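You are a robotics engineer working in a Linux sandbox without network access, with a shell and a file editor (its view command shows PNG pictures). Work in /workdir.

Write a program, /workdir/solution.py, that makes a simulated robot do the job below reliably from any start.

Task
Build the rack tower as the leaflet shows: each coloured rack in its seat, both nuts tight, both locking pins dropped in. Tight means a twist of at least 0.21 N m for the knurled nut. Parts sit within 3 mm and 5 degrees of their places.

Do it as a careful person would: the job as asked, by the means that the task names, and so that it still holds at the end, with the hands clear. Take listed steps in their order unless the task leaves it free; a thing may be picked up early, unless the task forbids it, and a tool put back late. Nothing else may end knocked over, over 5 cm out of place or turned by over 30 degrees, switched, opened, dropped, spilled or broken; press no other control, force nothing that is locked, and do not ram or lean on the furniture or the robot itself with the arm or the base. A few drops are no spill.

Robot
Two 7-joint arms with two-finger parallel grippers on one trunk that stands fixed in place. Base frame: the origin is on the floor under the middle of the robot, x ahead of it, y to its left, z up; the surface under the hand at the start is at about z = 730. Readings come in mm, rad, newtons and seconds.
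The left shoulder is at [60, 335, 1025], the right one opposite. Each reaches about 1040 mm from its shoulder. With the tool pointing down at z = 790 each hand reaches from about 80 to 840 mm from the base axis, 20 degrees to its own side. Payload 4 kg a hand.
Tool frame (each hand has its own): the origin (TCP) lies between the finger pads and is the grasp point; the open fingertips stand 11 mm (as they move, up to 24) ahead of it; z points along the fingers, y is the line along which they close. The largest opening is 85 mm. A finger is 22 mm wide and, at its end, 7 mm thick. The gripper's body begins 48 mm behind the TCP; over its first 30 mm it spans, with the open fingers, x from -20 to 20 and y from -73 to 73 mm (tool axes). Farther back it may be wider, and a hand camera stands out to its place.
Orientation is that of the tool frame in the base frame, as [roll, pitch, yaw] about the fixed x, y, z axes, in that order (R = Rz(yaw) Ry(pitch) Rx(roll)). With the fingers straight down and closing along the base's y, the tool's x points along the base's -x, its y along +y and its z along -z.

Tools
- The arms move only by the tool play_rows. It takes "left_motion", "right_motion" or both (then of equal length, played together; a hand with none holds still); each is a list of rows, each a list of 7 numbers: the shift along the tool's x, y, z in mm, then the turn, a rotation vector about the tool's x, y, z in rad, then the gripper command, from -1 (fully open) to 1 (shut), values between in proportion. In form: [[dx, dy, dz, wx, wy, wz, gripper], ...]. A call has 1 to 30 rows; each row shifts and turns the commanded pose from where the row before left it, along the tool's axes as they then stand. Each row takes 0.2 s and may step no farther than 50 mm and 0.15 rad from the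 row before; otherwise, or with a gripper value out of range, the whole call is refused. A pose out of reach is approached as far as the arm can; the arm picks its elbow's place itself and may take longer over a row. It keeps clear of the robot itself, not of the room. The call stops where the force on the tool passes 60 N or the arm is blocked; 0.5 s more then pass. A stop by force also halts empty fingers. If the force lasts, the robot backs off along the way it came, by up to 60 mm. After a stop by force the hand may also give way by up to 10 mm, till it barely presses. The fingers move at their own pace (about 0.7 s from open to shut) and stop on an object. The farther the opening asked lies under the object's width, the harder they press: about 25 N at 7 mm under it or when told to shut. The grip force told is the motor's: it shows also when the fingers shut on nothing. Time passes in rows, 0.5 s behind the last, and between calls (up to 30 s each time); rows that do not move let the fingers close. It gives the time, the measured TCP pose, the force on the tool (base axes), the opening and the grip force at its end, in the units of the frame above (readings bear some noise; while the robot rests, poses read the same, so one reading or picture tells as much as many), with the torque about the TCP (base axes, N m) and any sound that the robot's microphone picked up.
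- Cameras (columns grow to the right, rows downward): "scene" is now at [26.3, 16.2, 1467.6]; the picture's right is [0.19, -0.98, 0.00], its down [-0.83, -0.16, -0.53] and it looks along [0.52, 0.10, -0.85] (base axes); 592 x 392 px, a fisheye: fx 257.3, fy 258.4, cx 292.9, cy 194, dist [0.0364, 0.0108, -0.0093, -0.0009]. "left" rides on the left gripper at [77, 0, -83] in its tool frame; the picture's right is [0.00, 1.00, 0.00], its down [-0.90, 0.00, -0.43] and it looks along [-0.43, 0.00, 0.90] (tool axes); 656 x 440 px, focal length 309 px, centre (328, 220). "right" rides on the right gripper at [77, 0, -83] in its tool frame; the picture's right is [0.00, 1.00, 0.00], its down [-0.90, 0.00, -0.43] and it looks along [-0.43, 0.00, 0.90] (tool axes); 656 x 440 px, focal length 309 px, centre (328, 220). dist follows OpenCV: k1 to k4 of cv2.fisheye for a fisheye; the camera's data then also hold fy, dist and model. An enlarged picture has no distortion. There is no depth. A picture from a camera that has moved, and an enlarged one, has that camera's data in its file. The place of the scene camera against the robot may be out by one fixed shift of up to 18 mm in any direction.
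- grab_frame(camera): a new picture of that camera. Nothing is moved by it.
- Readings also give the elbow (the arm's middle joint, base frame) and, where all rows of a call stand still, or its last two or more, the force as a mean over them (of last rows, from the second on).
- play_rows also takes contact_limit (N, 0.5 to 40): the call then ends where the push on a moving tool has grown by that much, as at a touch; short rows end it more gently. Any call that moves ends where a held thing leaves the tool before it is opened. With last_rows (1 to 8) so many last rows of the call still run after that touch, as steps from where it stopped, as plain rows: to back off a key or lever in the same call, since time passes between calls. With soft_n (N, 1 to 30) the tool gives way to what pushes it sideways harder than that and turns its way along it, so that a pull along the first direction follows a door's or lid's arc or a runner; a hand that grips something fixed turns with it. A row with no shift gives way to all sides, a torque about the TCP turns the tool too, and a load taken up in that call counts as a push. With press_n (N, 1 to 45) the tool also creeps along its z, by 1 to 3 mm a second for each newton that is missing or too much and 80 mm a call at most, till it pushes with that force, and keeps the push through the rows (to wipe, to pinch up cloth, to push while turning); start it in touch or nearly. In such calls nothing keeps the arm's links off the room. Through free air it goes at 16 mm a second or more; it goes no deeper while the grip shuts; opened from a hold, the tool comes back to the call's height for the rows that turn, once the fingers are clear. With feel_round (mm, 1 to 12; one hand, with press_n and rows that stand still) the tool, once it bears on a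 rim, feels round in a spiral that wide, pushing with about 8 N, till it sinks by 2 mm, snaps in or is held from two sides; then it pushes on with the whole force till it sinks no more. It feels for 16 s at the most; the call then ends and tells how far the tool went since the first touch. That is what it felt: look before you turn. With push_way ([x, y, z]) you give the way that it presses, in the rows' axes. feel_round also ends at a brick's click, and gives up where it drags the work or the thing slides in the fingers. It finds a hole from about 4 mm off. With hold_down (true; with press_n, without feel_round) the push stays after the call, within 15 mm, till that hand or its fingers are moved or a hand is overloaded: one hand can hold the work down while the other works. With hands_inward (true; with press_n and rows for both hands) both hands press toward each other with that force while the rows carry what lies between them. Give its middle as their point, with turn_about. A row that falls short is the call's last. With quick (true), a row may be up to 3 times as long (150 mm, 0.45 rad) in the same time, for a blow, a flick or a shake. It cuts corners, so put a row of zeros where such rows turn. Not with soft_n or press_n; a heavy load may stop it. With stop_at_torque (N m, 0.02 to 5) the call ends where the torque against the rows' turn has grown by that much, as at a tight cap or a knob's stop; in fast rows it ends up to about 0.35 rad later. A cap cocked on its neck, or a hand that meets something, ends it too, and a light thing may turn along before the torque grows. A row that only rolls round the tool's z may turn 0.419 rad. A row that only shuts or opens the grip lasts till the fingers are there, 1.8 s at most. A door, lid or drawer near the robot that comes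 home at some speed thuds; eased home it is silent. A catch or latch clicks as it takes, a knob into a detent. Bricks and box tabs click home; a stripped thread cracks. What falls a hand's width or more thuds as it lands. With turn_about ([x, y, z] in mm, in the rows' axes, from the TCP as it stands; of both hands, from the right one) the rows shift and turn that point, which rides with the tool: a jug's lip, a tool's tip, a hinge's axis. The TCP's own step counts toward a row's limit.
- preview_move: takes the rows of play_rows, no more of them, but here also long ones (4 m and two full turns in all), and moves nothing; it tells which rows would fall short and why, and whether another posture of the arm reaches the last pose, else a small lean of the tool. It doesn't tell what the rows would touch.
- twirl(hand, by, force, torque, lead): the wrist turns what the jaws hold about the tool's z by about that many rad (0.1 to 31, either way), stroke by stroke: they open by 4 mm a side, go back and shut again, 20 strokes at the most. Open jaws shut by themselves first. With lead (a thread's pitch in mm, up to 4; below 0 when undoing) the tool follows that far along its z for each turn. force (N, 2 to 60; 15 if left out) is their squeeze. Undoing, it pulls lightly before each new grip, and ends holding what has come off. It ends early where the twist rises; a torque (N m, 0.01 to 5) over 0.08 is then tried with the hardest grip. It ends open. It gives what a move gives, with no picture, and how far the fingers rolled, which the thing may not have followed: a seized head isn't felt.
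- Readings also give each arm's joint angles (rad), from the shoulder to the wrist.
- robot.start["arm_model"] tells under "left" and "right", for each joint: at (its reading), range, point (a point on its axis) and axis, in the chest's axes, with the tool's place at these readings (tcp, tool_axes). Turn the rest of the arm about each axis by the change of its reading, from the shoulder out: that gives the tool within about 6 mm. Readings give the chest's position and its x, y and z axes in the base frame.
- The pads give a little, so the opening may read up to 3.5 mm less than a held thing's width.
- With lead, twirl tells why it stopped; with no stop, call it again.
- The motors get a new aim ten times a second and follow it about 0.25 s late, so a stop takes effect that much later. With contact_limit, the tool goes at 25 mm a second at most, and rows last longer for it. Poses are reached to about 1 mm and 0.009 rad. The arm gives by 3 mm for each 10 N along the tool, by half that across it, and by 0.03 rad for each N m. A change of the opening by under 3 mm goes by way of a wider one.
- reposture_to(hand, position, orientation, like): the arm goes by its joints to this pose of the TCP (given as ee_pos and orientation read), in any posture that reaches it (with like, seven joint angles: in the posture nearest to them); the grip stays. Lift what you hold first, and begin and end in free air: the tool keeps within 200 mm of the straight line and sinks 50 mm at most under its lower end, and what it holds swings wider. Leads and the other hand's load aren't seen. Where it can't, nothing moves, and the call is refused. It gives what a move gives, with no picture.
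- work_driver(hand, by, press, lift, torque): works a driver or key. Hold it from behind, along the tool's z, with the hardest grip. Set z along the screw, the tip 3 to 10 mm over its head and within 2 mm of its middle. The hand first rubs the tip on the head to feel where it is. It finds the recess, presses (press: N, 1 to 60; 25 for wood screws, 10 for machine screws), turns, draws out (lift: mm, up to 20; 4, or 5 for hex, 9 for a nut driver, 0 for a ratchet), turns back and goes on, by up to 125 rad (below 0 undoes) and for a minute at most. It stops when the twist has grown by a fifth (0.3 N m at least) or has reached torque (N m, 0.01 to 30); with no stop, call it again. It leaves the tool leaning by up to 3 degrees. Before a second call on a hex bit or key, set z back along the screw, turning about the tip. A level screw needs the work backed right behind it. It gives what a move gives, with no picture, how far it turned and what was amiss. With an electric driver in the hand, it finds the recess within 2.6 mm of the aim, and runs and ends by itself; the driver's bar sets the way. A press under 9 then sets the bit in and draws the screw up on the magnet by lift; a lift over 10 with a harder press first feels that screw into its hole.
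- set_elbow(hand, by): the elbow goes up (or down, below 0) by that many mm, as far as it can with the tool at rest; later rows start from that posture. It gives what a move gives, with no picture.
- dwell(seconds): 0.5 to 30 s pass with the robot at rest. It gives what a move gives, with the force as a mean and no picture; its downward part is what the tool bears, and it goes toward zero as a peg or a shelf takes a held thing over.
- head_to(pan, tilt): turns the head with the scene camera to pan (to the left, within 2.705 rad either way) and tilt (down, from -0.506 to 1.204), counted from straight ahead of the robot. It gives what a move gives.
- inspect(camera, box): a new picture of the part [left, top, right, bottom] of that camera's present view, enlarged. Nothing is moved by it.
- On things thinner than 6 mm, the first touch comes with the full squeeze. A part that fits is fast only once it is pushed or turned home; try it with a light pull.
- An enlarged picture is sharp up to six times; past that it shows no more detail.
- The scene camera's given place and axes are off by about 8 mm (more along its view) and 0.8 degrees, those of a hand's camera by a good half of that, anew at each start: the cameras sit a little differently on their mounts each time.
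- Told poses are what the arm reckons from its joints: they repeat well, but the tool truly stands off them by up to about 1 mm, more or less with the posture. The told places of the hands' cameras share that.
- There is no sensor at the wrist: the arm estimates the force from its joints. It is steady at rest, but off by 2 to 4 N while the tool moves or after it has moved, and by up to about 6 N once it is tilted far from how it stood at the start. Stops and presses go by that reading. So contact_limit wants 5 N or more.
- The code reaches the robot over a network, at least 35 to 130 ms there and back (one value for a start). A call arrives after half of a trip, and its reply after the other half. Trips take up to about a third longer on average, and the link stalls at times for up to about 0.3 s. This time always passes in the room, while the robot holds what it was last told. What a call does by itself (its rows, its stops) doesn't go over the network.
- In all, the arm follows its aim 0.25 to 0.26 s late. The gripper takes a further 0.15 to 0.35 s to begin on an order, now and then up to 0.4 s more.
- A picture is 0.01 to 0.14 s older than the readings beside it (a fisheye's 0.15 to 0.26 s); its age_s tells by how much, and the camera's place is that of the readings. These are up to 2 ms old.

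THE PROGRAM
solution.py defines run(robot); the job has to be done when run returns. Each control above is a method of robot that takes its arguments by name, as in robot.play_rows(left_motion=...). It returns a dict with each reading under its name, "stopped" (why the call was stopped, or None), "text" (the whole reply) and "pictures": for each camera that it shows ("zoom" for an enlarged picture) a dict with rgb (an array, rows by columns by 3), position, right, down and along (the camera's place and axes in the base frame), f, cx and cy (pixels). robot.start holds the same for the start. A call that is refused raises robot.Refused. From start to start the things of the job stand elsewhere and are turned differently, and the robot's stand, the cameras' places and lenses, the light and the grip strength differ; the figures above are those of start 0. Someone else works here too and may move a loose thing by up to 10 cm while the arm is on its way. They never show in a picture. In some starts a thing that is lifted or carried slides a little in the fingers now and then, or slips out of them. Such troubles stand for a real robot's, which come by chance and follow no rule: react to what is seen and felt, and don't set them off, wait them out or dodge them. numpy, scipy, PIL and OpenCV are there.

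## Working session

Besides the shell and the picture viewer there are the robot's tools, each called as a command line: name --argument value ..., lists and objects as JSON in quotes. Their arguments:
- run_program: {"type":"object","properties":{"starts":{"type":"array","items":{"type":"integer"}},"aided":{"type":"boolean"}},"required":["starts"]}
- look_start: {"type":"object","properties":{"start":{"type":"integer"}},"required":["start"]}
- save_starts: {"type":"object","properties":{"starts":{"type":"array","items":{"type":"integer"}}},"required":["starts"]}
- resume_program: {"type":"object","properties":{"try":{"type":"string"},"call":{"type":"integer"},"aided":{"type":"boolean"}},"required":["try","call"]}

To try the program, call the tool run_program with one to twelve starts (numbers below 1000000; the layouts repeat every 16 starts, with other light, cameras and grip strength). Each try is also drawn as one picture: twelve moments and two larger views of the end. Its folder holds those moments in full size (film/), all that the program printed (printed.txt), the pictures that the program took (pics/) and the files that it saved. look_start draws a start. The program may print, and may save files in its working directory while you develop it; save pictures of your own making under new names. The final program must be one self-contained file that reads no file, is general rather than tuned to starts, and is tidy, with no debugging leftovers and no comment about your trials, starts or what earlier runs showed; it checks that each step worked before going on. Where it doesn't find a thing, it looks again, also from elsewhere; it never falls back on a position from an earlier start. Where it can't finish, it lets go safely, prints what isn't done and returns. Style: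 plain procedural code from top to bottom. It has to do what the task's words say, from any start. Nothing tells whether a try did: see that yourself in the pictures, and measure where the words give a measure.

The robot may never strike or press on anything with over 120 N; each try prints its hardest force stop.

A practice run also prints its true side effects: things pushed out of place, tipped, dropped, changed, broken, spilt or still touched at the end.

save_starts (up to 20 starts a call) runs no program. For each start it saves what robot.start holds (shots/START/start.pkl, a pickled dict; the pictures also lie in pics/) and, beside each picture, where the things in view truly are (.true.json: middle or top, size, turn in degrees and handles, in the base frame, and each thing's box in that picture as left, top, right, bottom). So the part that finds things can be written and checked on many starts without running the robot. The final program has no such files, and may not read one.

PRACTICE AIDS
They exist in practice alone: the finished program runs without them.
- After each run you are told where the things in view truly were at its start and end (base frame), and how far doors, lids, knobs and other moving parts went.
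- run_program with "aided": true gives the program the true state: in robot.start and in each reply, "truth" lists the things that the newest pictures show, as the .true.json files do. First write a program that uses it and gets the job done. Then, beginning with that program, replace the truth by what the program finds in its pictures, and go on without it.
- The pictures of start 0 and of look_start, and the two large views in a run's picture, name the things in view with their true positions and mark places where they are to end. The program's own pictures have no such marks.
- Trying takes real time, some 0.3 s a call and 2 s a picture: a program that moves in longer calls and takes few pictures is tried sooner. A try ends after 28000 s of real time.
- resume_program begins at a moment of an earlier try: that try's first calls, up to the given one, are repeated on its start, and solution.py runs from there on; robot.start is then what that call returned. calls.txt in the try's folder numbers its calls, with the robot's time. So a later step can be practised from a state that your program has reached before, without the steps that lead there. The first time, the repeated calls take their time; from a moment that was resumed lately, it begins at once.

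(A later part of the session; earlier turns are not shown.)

```bash
cd /workdir; cat src/e_find.py
```

```text
# ------------------------------------------------------------------ finding things

AREA, CELL = np.array([[200, -620], [1040, 740]]), 2.0
PAINTS = ("dark", "bright", "red")
UPRIGHT = np.eye(4)
COLOURS = {"red": (1, 0.44, 0.5), "yellow": (1, 0.91, 0.5), "green": (0.44, 1, 0.71), "blue": (0.35, 0.6, 1),
           "pink": (1, 0.65, 0.87), "white": (0.95, 0.97, 1)}

# How each kind of thing may lie: its pose on a surface, those surfaces above the table, the heights
# at which its outline is sought, and the turns to try.
LIES = {
    "base": [(UPRIGHT, (MAT - 12, MAT, MAT + 12), (16,), range(-45, 46, 3))],
    "leaflet": [(turn("y", rad(30)), (0,), (8, 48, 88), range(-30, 31, 2))],
    "shelf": [(UPRIGHT, (0, MAT, RESTS), (8,), range(0, 360, 3))],
    "top plate": [(UPRIGHT, (0, MAT, RESTS), (8,), range(0, 360, 3))],
    "rack": [(UPRIGHT, (0, MAT), (24, 40), range(0, 180, 10))],
    "spacer": [(UPRIGHT, (0, MAT), (16, 40), (0,)),
               (shift(-21, 0, 10) @ turn("y", np.pi / 2), (0, MAT), (8,), range(0, 180, 15))],
    "nut": [(UPRIGHT, (0, MAT), (16,), (0,)),
            (shift(-11.6, 0, 14.7) @ turn("y", np.pi / 2), (0, MAT), (16,), range(0, 180, 15))],
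    "pin": [(shift(-169, 0, 2.5) @ turn("y", rad(88.2)), (0, MAT), (8,), range(0, 360, 3))]}


def open_part(view):
    """The part of a picture that the gripper doesn't cover."""
    if "open" not in view:
        height, width = view["rgb"].shape[:2]
        u, v = np.meshgrid(np.arange(2, width, 4), np.arange(2, height, 4))
        rays = np.dstack([(np.dstack([u, v]) - view["centre"]) / view["f"], np.ones(u.shape)]).reshape(-1, 3)
        covered = hidden(place_of(view["camera"], 300 * rays), view["camera"][:3, 3], solids_at([view["gripper"]]))
        free = cv2.erode(1 - covered.reshape(u.shape).astype(np.float32), np.ones((5, 5)), borderValue=0)
        view["open"] = cv2.resize(free, (width, height))
    return view["open"]


def plan_maps(views, z, area):
    """A level plane as the views show it: the direction of its edges (two maps), and each of the PAINTS."""
    size = tuple(int(n) for n in (area[1] - area[0]) / CELL)
    total, seen = np.zeros(size[::-1] + (5,), np.float32), np.zeros(size[::-1], np.float32)
    plane = np.array([[CELL, 0, area[0, 0]], [0, CELL, area[0, 1]], [0, 0, z], [0, 0, 1]])
    for view in views:
        lens = np.array([[view["f"], 0, view["centre"][0]], [0, view["f"], view["centre"][1]], [0, 0, 1]])
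        warp = lens @ inv(view["camera"])[:3] @ plane
        weight, tone = (cv2.warpPerspective(image, warp, size, flags=cv2.INTER_LINEAR | cv2.WARP_INVERSE_MAP)
                        for image in (open_part(view), view["tone"]))
        x, y = np.arange(size[0]), np.arange(size[1])[:, None]
        depth = warp[2, 0] * x + warp[2, 1] * y + warp[2, 2]
        weight *= (depth > 60) * np.minimum(1, (view["camera"][2, 3] - z) / np.maximum(depth, 1))
        left, top, width, height = cv2.boundingRect((weight > 0).astype(np.uint8))
        if min(width, height) < 5:
            continue
        window = np.s_[top:top + height, left:left + width]
        tone, weight = tone[window], weight[window]
        gx, gy = cv2.Sobel(tone, cv2.CV_32F, 1, 0, scale=1 / 8), cv2.Sobel(tone, cv2.CV_32F, 0, 1, scale=1 / 8)
        xx, yy, xy = (np.einsum("ijk,ijk->ij", a, b) for a, b in ((gx, gx), (gy, gy), (gx, gy)))
        red, green, blue = cv2.split(tone)
        light = np.maximum(np.maximum(red, green), blue)
        around = cv2.morphologyEx(cv2.blur(light, (3, 3)), cv2.MORPH_CLOSE, np.ones((19, 19)))
        energy = xx + yy + 0.3
        coloured = (light - np.minimum(np.minimum(red, green), blue) - 2.5) / 2.5
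        knobbly = cv2.blur((xx + yy) / energy, (5, 5)) * np.clip(light / 4 - 2, 0, 1) * 1.5
        paints = [2.2 * (1 - light / (around + 1)), np.maximum(coloured, knobbly),
                  2.5 * (red - np.maximum(green, blue)) / (red + 1)]
        maps = cv2.merge([(xx - yy) / energy, 2 * xy / energy] + [np.clip(paint, 0, 1) for paint in paints])
        total[window] += maps * weight[..., None]
        seen[window] += weight
    return cv2.GaussianBlur(total / (seen[..., None] + 0.3), (0, 0), 0.8)


def stencil(model, pose, height):
    """What a model at the origin would show in the plan maps of a height."""
    edges = outline(model, place_of(inv(pose), (0, 0, 5000)))
    points, ways = place_of(pose, edges[:, :3]), edges[:, 3:] @ pose[:3, :3].T
    reach = int(norm(points[:, :2], axis=1).max() / CELL) + 5
    maps = np.zeros((2 * reach + 1, 2 * reach + 1, 5), np.float32)
    keep = (np.abs(points[:, 2] - height) < 7) & (np.abs(ways[:, 2]) < 0.9)
    if model["paint"] == "bright":
        keep &= points[:, 2] < 30
    double = 2 * np.arctan2(ways[keep, 1], ways[keep, 0])
    columns, rows = (np.rint(points[keep, :2] / CELL).astype(int) + reach).T
    np.add.at(maps[..., :2], (rows, columns), -np.column_stack([np.cos(double), np.sin(double)]) / max(keep.sum(), 1))
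    if model["paint"]:
        x, y = np.meshgrid(*[np.arange(-reach, reach + 1) * CELL] * 2)
        gap = distances(np.column_stack([x.ravel(), y.ravel(), np.full(x.size, height)]),
                        solids_at([(model["solids"], pose)])).reshape(x.shape)
        inside, ring = gap < 0.6, (gap > 2) & (gap < 8)
        maps[..., 2 + PAINTS.index(model["paint"])] = inside / inside.sum() - ring / ring.sum()
    return maps


def candidates(kind, views, area, table_z, maps, count):
    """The likeliest poses of a kind of thing in an area; maps keeps the plan maps for the next kind."""
    model, found = MODELS[kind], []
    for lie, surfaces, heights, yaws in LIES[kind]:
        for z in table_z + np.array(surfaces):
            for height in heights:
                if z + height not in maps:
                    maps[z + height] = cv2.split(plan_maps(views, z + height, area))
        best, chosen = {}, {}
        for yaw in yaws:
            stencils = [cv2.split(stencil(model, turn("z", rad(yaw)) @ lie, height)) for height in heights]
            for z in table_z + np.array(surfaces):
                score = sum(cv2.filter2D(plan, -1, kernel, borderType=cv2.BORDER_CONSTANT)
                            for height, kernels in zip(heights, stencils)
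                            for plan, kernel in zip(maps[z + height], kernels) if kernel.any()) / len(heights)
                chosen[z] = np.where(score > best.get(z, -1), yaw, chosen.get(z, 0))
                best[z] = np.maximum(score, best.get(z, -1))
        level = np.argmax(list(best.values()), 0)
        score = np.max(list(best.values()), 0)
        peaks = np.argwhere((score == cv2.dilate(score, np.ones((9, 9)))) & (score > 0.1))
        for row, column in peaks[np.argsort(-score[tuple(peaks.T)])[:count]]:
            z = list(best)[level[row, column]]
            pose = shift(*(area[0] + CELL * np.array([column, row])), z) @ turn("z", rad(chosen[z][row, column]))
            found.append((score[row, column], pose @ lie))
    return sorted(found, key=lambda entry: -entry[0])


def around(pose, reach):
    return pose[:2, 3] + np.array([[-reach], [reach]])


def base_in(view, guess):
    """The base as one view shows it by its told camera, which may be well out, and its support."""
    model, alone = MODELS["base"], [dict(view, camera=view["told"])]
    fits = [fit(model, pose, alone, [], (8, 8, 12, 0.015, 0.015, 0.03), (6, 4, 3, 2, 1.5))
            for _, pose in candidates("base", alone, around(guess, 170), TABLE_Z, {}, 3)
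            if apart(pose, guess)[0] < 45]
    return max([(support(model, pose, alone, [])[0], pose) for pose in fits], key=lambda f: f[0], default=(0, guess))


def showing(views, point, count):
    """The nearest views that have a point in their open part."""
    def shows(view):
        uv = project(view, np.array([point]))
        return in_picture(view, uv)[0] and sample(open_part(view), uv)[0] > 0.5
    return sorted(filter(shows, views), key=lambda view: norm(view["camera"][:3, 3] - point))[:count]


def find_base(views):
    for _, guess in candidates("base", views, AREA, TABLE_Z, {}, 6):
        for view in showing(views, guess[:3, 3], 4):
            share, pose = base_in(view, guess)
            if share > 0.6:
                return shift(*pose[:2, 3], TABLE_Z + MAT) @ turn("z", yaw_of(pose))
    return None


def calibrate(views, base):
    """Fit the base to all views of it, and for each hand the error of its arm and of its camera's mount."""
    model = MODELS["base"]
    singles = [(view, *base_in(view, base)) for view in showing(views, base[:3, 3], 20)]
    views = [view for view, share, _ in singles if share > 0.5]
    if min(sum(view["hand"] == hand for view in views) for hand in HANDS) < 3:
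        return None
    matches = [match_edges(model, pose, dict(view, camera=view["told"]), [], 1.5)
               for view, share, pose in singles if share > 0.5]
    sigma = np.r_[15, 15, 1, 1e-4, 1e-4, 0.05, [0.8, 0.8, 0.5, 5, 5, 8, 0.01, 0.01, 0.01] * 2,
                  [0.4, 0.4, 0.4, 0.001, 0.001, 0.001] * len(views)]

    def errors(x):
        return {hand: (shift(*own[:3]), small(own[3:])) for hand, own in zip(HANDS, x[6:24].reshape(2, 9))}

    def cameras(x):
        of = errors(x)
        return [of[view["hand"]][0] @ view["told"] @ of[view["hand"]][1] @ small(own)
                for view, own in zip(views, x[24:].reshape(-1, 6))]

    x = np.zeros(len(sigma))
    for noise in (20, 5, 1.5, 0.5, 0.4, 0.3):
        if noise < 0.5:
            matches = [match_edges(model, base @ small(x[:6]), dict(view, camera=camera), [], 4 * noise)
                       for view, camera in zip(views, cameras(x))]
        x = solve(matches, lambda x: inv(cameras(x)) @ base @ small(x[:6]), x, sigma, noise)
    return base @ small(x[:6]), errors(x)


def colour_of(model, pose, views, others):
    """The usual colour of a thing in the views, as square roots."""
    points = place_of(pose, model["skin"][::max(1, len(model["skin"]) // 150)])
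    points = points + 0.15 * (place_of(pose, model["middle"]) - points) * (model["paint"] is not None)
    tones = [np.zeros((0, 3))]
    for view in views:
        uv = project(view, points)
        seen = in_picture(view, uv) & ~hidden(points, view["camera"][:3, 3], solids_at([view["gripper"]] + others))
        if seen.any():
            tones.append(sample(view["tone"], uv[seen]))
    tones = np.vstack(tones)
    return np.median(tones, axis=0) if len(tones) else np.ones(3)


def at_rest(model, pose, ground):
    """The pose that a thing at that place would sink to on the table and the given solids."""
    for _ in range(2):
        middle = place_of(pose, model["middle"])
        points = place_of(pose, model["skin"])
        points = points[points[:, 2] < points[:, 2].min() + 25]
        gaps = points[:, 2] - heights_over(points[:, :2], solids_at(ground), TABLE_Z)
        z, by_x, by_y = linprog((1, 0, 0), -np.column_stack([np.ones(len(points)), (points - middle)[:, :2]]), gaps,
                                bounds=[(None, None), (-0.3, 0.3), (-0.3, 0.3)]).x
        pose = frame(middle) @ small((0, 0, z, by_y, -by_x, 0)) @ frame(-middle) @ pose
    return pose


def settled(model, pose, views, others, reaches):
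    """A thing's pose fitted in plan; on flat ground its height and tilt are taken from that."""
    rest = at_rest(model, pose, others[:1])
    sunk = norm(place_of(rest, model["skin"]) - place_of(pose, model["skin"]), axis=1).max()
    if abs(np.sin(2 * lean_of(rest))) < 0.08 and sunk < 5.5:
        return fit(model, rest, views, others, (4, 4, 0.02, 2e-4, 2e-4, 0.08), reaches)
    return fit(model, shift(z=max(TABLE_Z - place_of(pose, model["skin"])[:, 2].min(), 0)) @ pose, views, others,
               (4, 4, 0.1, 0.004, 0.004, 0.08), reaches)


def collar_down(pose, views, others):
    """A nut's pose with its brass collar at the end where the views show it."""
    collar = {"skin": surface(MODELS["nut"]["solids"][:1], 3), "middle": (0, 0, 2), "paint": "brass"}
    poses = pose, pose @ shift(z=23.3) @ turn("x", np.pi)
    tones = [colour_of(collar, each, views, others) for each in poses]
    warmth = [(tone[0] - tone[2]) / tone.max() for tone in tones]
    return poses[int(warmth[1] > warmth[0] + (0.3 if lean_of(pose) < 0.8 else 0))]


def refine(kind, pose, views, others):
    """Fit a thing from a rough pose; the first of the others is the board. Gives the pose and its support."""
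    model = MODELS[kind]
    views = showing(views, place_of(pose, model["middle"] * (1, 1, 0.3 if kind in ("leaflet", "pin") else 1)), 6)

    def best_of(starts, sigma, reaches):
        fits = [fit(model, start, views, others, sigma, reaches) for start in starts]
        return max(((pose, support(model, pose, views, others)[0]) for pose in fits), key=lambda entry: entry[1])

    if kind == "leaflet":
        return best_of([pose], (6, 6, 0.1, 0.005, 0.005, 0.1), (6, 4, 3, 2, 1.5))
    if kind == "pin" and lean_of(pose) < 0.8:
        leans = [(a, b) for a in np.arange(-3, 4) * 0.06 for b in np.arange(-3, 4) * 0.06 if np.hypot(a, b) < 0.2]
        return best_of([pose @ small((0, 0, 0, a, b, 0)) for a, b in leans], (3, 3, 1, 0.03, 0.03, 0.01), (6, 4, 2, 1.5))
    sigma = (5, 5, 1.5, 0.04, 0.04, 0.1)
    best = best_of([pose, at_rest(model, pose, others[:1])], sigma, (6, 4, 3, 2, 1.5))
    pitch = {"rack": 9, "shelf": 6, "top plate": 6}.get(kind, 3)
    spins = {"rack": (-0.15, 0.15), "shelf": (np.pi,), "top plate": (np.pi,)}.get(kind, ())
    for _ in range(3):
        heading = turn("z", yaw_of(best[0]))
        steps = [shift(*place_of(heading, (pitch * i, pitch * j, 0))) @ best[0]
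                 for i, j in ((0, 0), (1, 0), (-1, 0), (0, 1), (0, -1))]
        steps += [best[0] @ turn("z", spin) for spin in spins]
        again = best_of([at_rest(model, step, others[:1]) for step in steps], sigma, (4, 3, 2, 1.5))
        if again[1] < best[1] + 0.01:
            break
        best = again
    pose = collar_down(best[0], views, others) if kind == "nut" else best[0]
    return settled(model, pose, views, others, (2, 1.5)), best[1]


def colour_name(tone):
    """The rack colour that is nearest to a tone."""
    return min(COLOURS, key=lambda name: norm(tone / tone.max() - COLOURS[name]))


def clashes(kind, pose, others):
    """Whether a thing would lie in or under the others."""
    skin = MODELS[kind]["skin"]
    points = place_of(pose, skin[::max(1, len(skin) // 100)])
    return (heights_over(points[:, :2], solids_at(others), TABLE_Z) > points[:, 2] + 2).mean() > 0.2


def plausible(kind, pose, views, others):
    """Whether a fitted thing has the colour of its kind and lies on something."""
    model = MODELS[kind]
    views = showing(views, place_of(pose, model["middle"]), 6)
    tone = colour_of(model, pose, views, others)
    points = place_of(pose, model["skin"])
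    gap = (points[:, 2] - heights_over(points[:, :2], solids_at(others), TABLE_Z)).min()
    if kind in ("shelf", "top plate"):
        return (colour_name(tone) == "blue") == (kind == "top plate") and gap < 6
    return kind == "leaflet" or gap < 6 and (model["paint"] != "dark" or tone.max() < 11)


def find_things(wanted, views, others, area=AREA):
    """Find up to the wanted number of each kind; the first of the others is the board. Gives (kind, pose, support)."""
    found, maps, wanted = [], {}, dict(wanted)
    for group in (("leaflet",), ("top plate", "shelf"), ("rack",), ("nut", "spacer"), ("pin",)):
        guesses = [(score, kind, pose) for kind in group if wanted.get(kind)
                   for score, pose in candidates(kind, views, area, TABLE_Z, maps, 8 + 3 * wanted[kind])]
        fits = []
        for _, kind, pose in sorted(guesses, key=lambda guess: -guess[0]):
            firm = [(k, p) for k, p, share in fits if share > 0.68]
            if (sum(k == kind for k, _ in firm) < wanted[kind] + (len(guesses) > 30)
                    and not clashes(kind, pose, others[1:] + [(MODELS[k]["solids"], p) for k, p in firm])):
                pose, share = refine(kind, pose, views, others)
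                if share > 0.4 and plausible(kind, pose, views, others):
                    fits.append((kind, pose, share))
        for kind, pose, share in sorted(fits, key=lambda entry: -entry[2]):
            if wanted[kind] and not clashes(kind, pose, others):
                wanted[kind] -= 1
                others = others + [(MODELS[kind]["solids"], pose)]
                found.append((kind, pose, share))
    return found
```

```bash
cd /workdir; cat src/f_plan.py src/g_move.py
```

```text
# ------------------------------------------------------------------ room to move

FIELD = np.array([[-200, -1000], [1300, 1000]])
MARGINS = (2, 6, 12, 26)
LIFT, HOVER, RELEASE = 35, 70, 10


def cells(points):
    index = np.rint((points[..., :2] - FIELD[0]) / CELL).astype(int)
    return np.clip(index, 0, ((FIELD[1] - FIELD[0]) / CELL).astype(int) - 1)


def relief(others):
    """Height maps of the table and the given solids, one widened by each of the MARGINS."""
    heights = np.full(cells(FIELD[1]) + 1, TABLE_Z, np.float32)
    for solids, pose in others:
        for row in solids:
            corners = cells(place_of(pose, surface([np.r_[row[:6], 0]], 1000)))
            window = tuple(slice(low, high + 1) for low, high in zip(corners.min(0), corners.max(0)))
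            spots = np.mgrid[window].reshape(2, -1).T * CELL + FIELD[0]
            patch = heights_over(spots, solids_at([(row[None], pose)]), TABLE_Z)
            heights[window] = np.maximum(heights[window], patch.reshape(heights[window].shape))
    return [cv2.dilate(heights, cv2.getStructuringElement(cv2.MORPH_ELLIPSE, (margin + 1, margin + 1)))
            for margin in MARGINS]


def clearance(poses, points, heights):
    """For each pose, how far the points that ride with it stay above a height map."""
    poses = np.asarray(poses, np.float32)
    world = points.astype(np.float32) @ poses[:, :3, :3].swapaxes(1, 2) + poses[:, None, :3, 3]
    index = cells(world)
    return (world[..., 2] - heights[index[..., 0], index[..., 1]]).min(1)


@cache
def gripper_skin(*openings):
    """Points on the fingers at these openings, and points on the rest of the gripper."""
    fingers = [gripper_solids(opening)[1:FINGER_SOLIDS] for opening in openings]
    solids = gripper_solids(openings[0])
    return (np.vstack([surface(each[[0, 1, 8, 9]], 6) for each in fingers] + [surface(fingers[0], 12)]),
            surface(np.vstack([solids[:1], solids[FINGER_SOLIDS:]]), 12))


def raised(tool, rise):
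    """A tool pose moved upward along its finger pads."""
    up = np.array([0, 0, 1]) - tool[2, 1] * tool[:3, 1]
    return frame(rise * up / (norm(up) + 1e-9)) @ tool


def tool_costs(hand, tools, openings, rises, maps):
    """What it costs a hand to come down by the rises onto each tool pose; infinite where it can't."""
    lean = np.arccos(np.clip(-tools[:, 2, 2], -1, 1))
    cost = np.where((lean < rad(75)) & (np.abs(tools[:, 2, 1]) < 0.65), 0.5 * lean ** 2 + tools[:, 2, 1] ** 2, np.inf)
    above = np.array([raised(tool, rise) for tool, rise in zip(tools, np.broadcast_to(rises, len(tools)))])
    for poses in (tools, above):
        keep = np.isfinite(cost)
        if keep.any():
            cost[keep] += postures(hand, poses[keep])[1] / 2
    fingers, body = gripper_skin(*openings)
    for poses, points, heights, gap, price in (
            (tools, fingers, maps[0], 0.8, np.inf), (tools, body, maps[1], 5, np.inf),
            (above, fingers, maps[0], 0.8, np.inf), (above, body, maps[1], 5, np.inf),
            (tools, fingers, maps[1], 0.8, 0.5), (tools, body, maps[2], 10, 0.5), (tools, body, maps[0], 45, 0.2)):
        keep = np.flatnonzero(np.isfinite(cost))
        if len(keep):
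            cost[keep[clearance(poses[keep], points, heights) < gap]] += price
    return cost


# ------------------------------------------------------------------ grips and plans

def grips(cost, width, gap, bearings, leans, low, inset=10.0, offsets=(0,), rolls=(0,), axes=UPRIGHT):
    """Tool poses in a part's frame, with the fingertips down to the height low and inset past what they hold.

    A grip that costs ROUGH or more serves only to bring the part to a better place.
    """
    tip, found = finger_tip(width), []
    for bearing, lean, offset, roll in product(rad(bearings), rad(leans), offsets, rad(rolls)):
        across = np.sign(lean) * (11 - inset)
        height = low + inset * np.cos(lean) + (11 + abs(across)) * abs(np.sin(lean))
        pose = axes @ pointing((0, offset, height), bearing, lean) @ turn("x", roll) @ shift(-across, 0, inset - tip)
        found.append({"cost": cost + abs(offset) / 50 + 3 * abs(roll), "pose": pose, "width": width,
                      "opening": min(width + 2 * gap, 85)})
    return found


ROUGH = 2
ON_ITS_SIDE = shift(z=SPACER / 2) @ turn("x", np.pi / 2)
GRIPS = {
    "rack": (grips(0, 53, 11, [90], [0, 12, -12, 25, -25], 7, offsets=(0, 10, -10))
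             + grips(1, 53, 5, [90], [0, 15, -15, 35, -35], 8, offsets=(0, 11, -11, 24, -24))
             + grips(1.5, 53, 7, [90], [0, 15, -15], 13, offsets=(0, 11, -11))
             + grips(2, 53, 16, [90], [0, 15, -15, 30, -30], 13, rolls=(10, -10))
             + grips(2, 53, 16, [90], [0, 15, -15, 30, -30], 18, rolls=(19, -19))),
    "shelf": (grips(0, 5, 11, [0, 180], [0, 15, -15, 30, -30], 12)
              + grips(2, 5, 14, [0, 180], [0, 20, -20], 18, rolls=(12, -12, 24, -24))),
    "top plate": (grips(0, 10, 11, [90, -90], [0, 15, -15, 30, -30], 17)
                  + grips(2, 10, 12, [90, -90], [0, 20, -20], 21, rolls=(12, -12, 24, -24))),
    "spacer": (grips(0, 20, 11, [0], [0, 15, 25, 55, 68], 14)
               + grips(0.4, 20, 10, [0], [55, 68], 10, inset=5.4)
               + grips(1.2, 20, 5, [0], [0, 25, 55, 68], 16, inset=7)
               + grips(1.5, 20, 5, [0], [55, 68], 10, inset=5.4)
               + grips(2, 20, 8, [0], [-25, -42, -55, -68], 10, inset=5.4)
               + grips(2, SPACER, 9, [0], [0, 20, -20, 35, -35], -7.5, inset=5, axes=ON_ITS_SIDE)),
    "nut": (grips(0, 29.4, 10, [0], [0], 3) + grips(1, 29.4, 5, [0], [0], 7)
            + grips(2, 29.4, 8, [0], [20, -20, 35, -35, 50, -50], 2, inset=8)
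            + grips(2.5, 29.4, 6, [0], [0, 20, -20], 9, inset=5)),
    "pin": grips(0, 15, 10, [0], [0, 12, 24], 162) + grips(1, 15, 8, [0], [55, 68], 161.5, inset=4.4)}

SPINS = [turn("z", angle) for angle in rad(np.arange(0, 360, 15))]
SYMMETRIES = {"rack": SPINS[::12], "shelf": SPINS[:1], "top plate": SPINS[:1], "nut": SPINS, "pin": SPINS,
              "spacer": SPINS + [shift(z=SPACER) @ turn("x", np.pi) @ spin for spin in SPINS]}


def takings(kind, pose, maps):
    """Every hand and grip that can take a thing, with the turn of its pose that suits it; the cheapest first."""
    found, poses = [], pose @ np.array(SYMMETRIES[kind])
    for hand, grip in product(HANDS, GRIPS[kind]):
        costs = tool_costs(hand, poses @ grip["pose"], (grip["opening"], grip["width"]), LIFT, maps)
        if np.isfinite(costs.min()):
            found.append({"cost": costs.min() + grip["cost"], "hand": hand, "grip": grip, "pose": poses[costs.argmin()]})
    return sorted(found, key=lambda taking: taking["cost"])


def best_put(hand, kind, goal, grip, maps, near=None):
    """The cost of putting a held thing at a goal, and its pose when it is let go."""
    shorts = np.repeat(goal["shorts"], len(SYMMETRIES[kind]))
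    poses = np.array([shift(z=short) @ goal["pose"] @ same for short in goal["shorts"] for same in SYMMETRIES[kind]])
    tools = poses @ grip["pose"]
    costs = tool_costs(hand, tools, (grip["width"] + RELEASE, grip["width"]), goal["rise"] - shorts, maps) + shorts / 20
    if near is not None:
        costs += [0.1 * apart(near, tool)[1] for tool in tools]
    return costs.min(), poses[costs.argmin()]


def best_move(kind, options, goal, maps, bound=np.inf):
    """The best of the ways to take a thing that also bring it to the goal, or None."""
    best = None
    for option in options:
        if option["cost"] < bound and not (goal["seat"] and option["grip"]["cost"] >= ROUGH):
            cost = option["cost"] + best_put(option["hand"], kind, goal, option["grip"], maps)[0]
            if cost < bound:
                bound, best = cost, dict(option, cost=cost, goal=goal)
    return best


def free_spots(kind, base, maps):
    """Goals on the mat, with room around them, where a thing can be put down for a while; the handiest first."""
    spots = []
    for rank, (lie, _, _, yaws) in enumerate(LIES[kind]):
        places = [(x, y, yaw) for x in range(MAT_X[0] + 27, MAT_X[1], 25) for y in range(-375, 376, 25)
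                  for yaw in range(0, max(yaws) + 1, 45)]
        poses = base @ np.array([shift(x, y) @ turn("z", rad(yaw)) for x, y, yaw in places])
        sole = place_of(lie, MODELS[kind]["skin"][::3]) * (1, 1, 0)
        free = (clearance(poses, sole, maps[2]) > -1) & (clearance(poses, sole, 2 * base[2, 3] - maps[0]) > -1)
        crowded = clearance(poses, sole, maps[3]) < -10
        spots += [(abs(pose[1, 3] - 0.3 * base[1, 3]) + 2 * abs(pose[0, 3] - 450) + 200 * tight + 100 * rank, pose @ lie)
                  for pose, good, tight in zip(poses, free, crowded) if good]
    return [{"pose": pose, "rise": LIFT, "shorts": [0], "seat": False} for _, pose in sorted(spots, key=lambda s: s[0])]


def plan_move(kind, pose, goal, base, maps):
    """How to bring a thing to its goal: straight there, or else first to a free spot. None if neither works."""
    options = takings(kind, pose, maps)
    best = best_move(kind, options, goal, maps)
    if not options or best and best["cost"] < 5:
        return best
    tried = []
    for spot in free_spots(kind, base, maps):
        if len(tried) < 40 and all(apart(spot["pose"], other)[0] / 80 + apart(spot["pose"], other)[1] > 0.7
                                   for other in tried):
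            tried.append(spot["pose"])
            bound = best["cost"] - 1 if best else np.inf
            first = best_move(kind, options, spot, maps, bound)
            second = first and best_move(kind, takings(kind, spot["pose"], maps), goal, maps, bound - first["cost"])
            if second:
                best = dict(first, cost=first["cost"] + second["cost"] + 1)
                if best["cost"] < options[0]["cost"] + 3.5:
                    break
    return best


# ------------------------------------------------------------------ the leaflet's steps

LEVELS = (("blue", "red"), ("yellow", "green"), ("white", "pink"))
COVERS = (("shelf", SHELF), ("shelf", SHELF), ("top plate", TOP_PLATE))


def leaflet_steps():
    """The parts in their order: kind, name, and the place in the base's frame."""
    steps, z = [], BASE_TOP
    for colours, pocket, (cover, thickness) in zip(LEVELS, POCKETS, COVERS):
        steps += [("spacer", "spacer", (0, side * ROD_Y, z)) for side in BOTH]
        steps += [("rack", colour + " rack", (0, side * SEAT_Y, z - pocket)) for colour, side in zip(colours, BOTH)]
        steps.append((cover, cover, (0, 0, z + SPACER)))
        z += SPACER + thickness
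    steps += [("nut", "nut", (0, side * ROD_Y, z)) for side in BOTH]
    return steps + [("pin", "pin", (PIN_X, side * SEAT_Y, z - 160)) for side in BOTH]


def seat_goal(kind, place, base):
    """A seat in the tower: how high a part must rise to be clear of it, and how far short it may be let go."""
    return {"pose": base @ shift(*place), "rise": {"rack": 25, "pin": 172}.get(kind, ROD_TOP + 12 - place[2]),
            "shorts": [0, 12, 24, 36] if kind == "spacer" else [0], "seat": True}


# ------------------------------------------------------------------ moving and looking

CAMERA = shift(77, 0, -83) @ turn("y", rad(-25.5))


def tool_of(job, hand):
    axes = Rotation.from_euler("xyz", job.now[hand + "_orientation"]).as_matrix()
    return job.errors[hand][0] @ frame(job.now[hand + "_ee_pos"], axes)


def joints_of(job, hand):
    return np.array(job.now[hand + "_joint angles"])


def width_of(job, hand):
    return job.now[hand + "_gripper_width"]


def scene(job, without=None):
    """The solids of all that is known to stand on the table, the board first."""
    return job.fixed + [(MODELS[thing["kind"]]["solids"], thing["pose"]) for thing in job.things
                        if thing is not without and thing["state"] != "held"]


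def rows_through(job, hand, poses):
    rows, start = [], tool_of(job, hand)
    for goal in poses:
        distance, angle = apart(start, goal)
        count = int(np.ceil(max(distance / 49, angle / 0.148) - 1e-3))
        way, spin = goal[:3, 3] - start[:3, 3], rotation_vector(inv(start) @ goal)
        for _ in range(count):
            row = np.r_[way @ start[:3, :3], spin] / count
            start = start @ small(row)
            rows.append([*map(float, row), 1 - 2 * job.opening[hand] / 85])
    return rows


def play(job, hand, rows, **options):
    """Play rows; gives why they were stopped, or None."""
    for first in range(0, len(rows), 30):
        job.now = job.robot.play_rows(**{hand + "_motion": rows[first:first + 30]}, **options)
        if job.now["stopped"]:
            return job.now["stopped"]
    return None


def move(job, hand, *poses, **options):
    return play(job, hand, rows_through(job, hand, poses), **options)


def set_fingers(job, hand, opening):
    job.opening[hand] = opening
    play(job, hand, [[0.0] * 6 + [1 - 2 * opening / 85]])


def route(job, hand, goal):
    """Tool poses that follow an even turn of the joints to the goal, lifted over all that is in the way."""
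    now = joints_of(job, hand)
    change = posture(hand, goal, now) - now
    error = step_of(inv(tool_at(hand, now)) @ tool_of(job, hand))

    def path(count):
        return [tool_at(hand, now + share * change) @ small((1 - share) * error) for share in np.linspace(0, 1, count + 1)]

    fine = path(20)
    poses = path(int(np.ceil(20 * max(max(np.divide(apart(a, b), (44, 0.135))) for a, b in zip(fine, fine[1:])) + 0.01)))
    points = list(gripper_skin(5 * round(max(job.opening[hand], width_of(job, hand)) / 5)))
    if job.held and job.held["hand"] == hand:
        points.append(place_of(job.held["pose"], MODELS[job.held["thing"]["kind"]]["skin"]))
    heights = relief(scene(job))[3]
    for _ in range(3):
        need = np.pad(np.maximum(20 - clearance(poses, np.vstack(points), heights), 0), 1)
        hump = np.minimum(np.maximum.accumulate(need)[2:], np.maximum.accumulate(need[::-1])[:1:-1])
        poses = [within_reach(hand, shift(z=rise) @ pose) if rise else pose for rise, pose in zip(hump, poses)]
    return poses + [goal]


def change_posture(job, hand, goal):
    """Go by the joints, high above everything, to a place over the goal."""
    def aloft(tool):
        return within_reach(hand, shift(z=max(ALOFT + 140 * bool(job.held) - tool[2, 3], 0)) @ tool)

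    move(job, hand, shift(z=40) @ tool_of(job, hand), aloft(tool_of(job, hand)))
    told = inv(job.errors[hand][0]) @ aloft(goal)
    job.now = job.robot.reposture_to(hand=hand, position=told[:3, 3].tolist(),
                                     orientation=Rotation.from_matrix(told[:3, :3]).as_euler("xyz").tolist(),
                                     like=posture(hand, goal).tolist())


ALOFT = 1100


def travel(job, hand, goal):
    """Bring a hand through free air to a pose. Gives whether it got there."""
    other = HANDS[hand == "left"]
    if apart(tool_of(job, other), parking(other))[0] > 30 and apart(goal, parking(hand))[0] > 0:
        park(job, other)
    for _ in range(6):
        rows = rows_through(job, hand, route(job, hand, goal))
        if not rows:
            return True
        if any("fall short" in key for key in job.robot.preview_move(**{hand + "_motion": rows[:30]})):
            change_posture(job, hand, goal)
        elif play(job, hand, rows[:30]):
            return False
        distance, angle = apart(tool_of(job, hand), goal)
        if distance < 8 and angle < 0.05:
            return True
    return False


def parking(hand):
    return pointing((330, 520 * SIDE[hand], 1120), rad(20 * SIDE[hand]))


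def park(job, hand):
    return travel(job, hand, parking(hand))


def look(job, hand):
    job.now = job.robot.dwell(seconds=0.5)
    picture = job.robot.grab_frame(camera=hand)["pictures"][hand]
    return corrected(job, make_view(picture, hand, tool_of(job, hand), width_of(job, hand)))


def corrected(job, view):
    """A view with the errors of its arm and its camera's mount taken out."""
    offset, mount = job.errors[view["hand"]]
    view.pop("open", None)
    return dict(view, camera=offset @ view["told"] @ mount)


def look_at(job, hand, target, wishes):
    """Views of a point, as near as the arm can get to each wish: bearing (None: straight on), lean and distance."""
    views, maps = [], relief(scene(job))
    straight = np.arctan2(*(target - shoulder(hand))[1::-1])
    job.opening[hand] = 85
    for swing, lean, distance in wishes:
        options = list(product((1, 0.6, 0.3), (0, 10, -10, 20, -20, 35), (0, 60, 120)))
        tools = []
        for share, more, farther in options:
            tool = pointing((0, 0, 0), 0 if swing is None else straight + share * rad(swing), rad(lean + more))
            tools.append(frame(target - place_of(tool @ CAMERA, (0, 0, distance + farther))) @ tool)
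        costs = tool_costs(hand, np.array(tools), (85,), 0, maps[2:] + maps[3:])
        costs += [2 - 2 * share + abs(more) / 10 + farther / 40 for share, more, farther in options]
        if np.isfinite(costs.min()) and travel(job, hand, tools[costs.argmin()]):
            views.append(look(job, hand))
    return views
```

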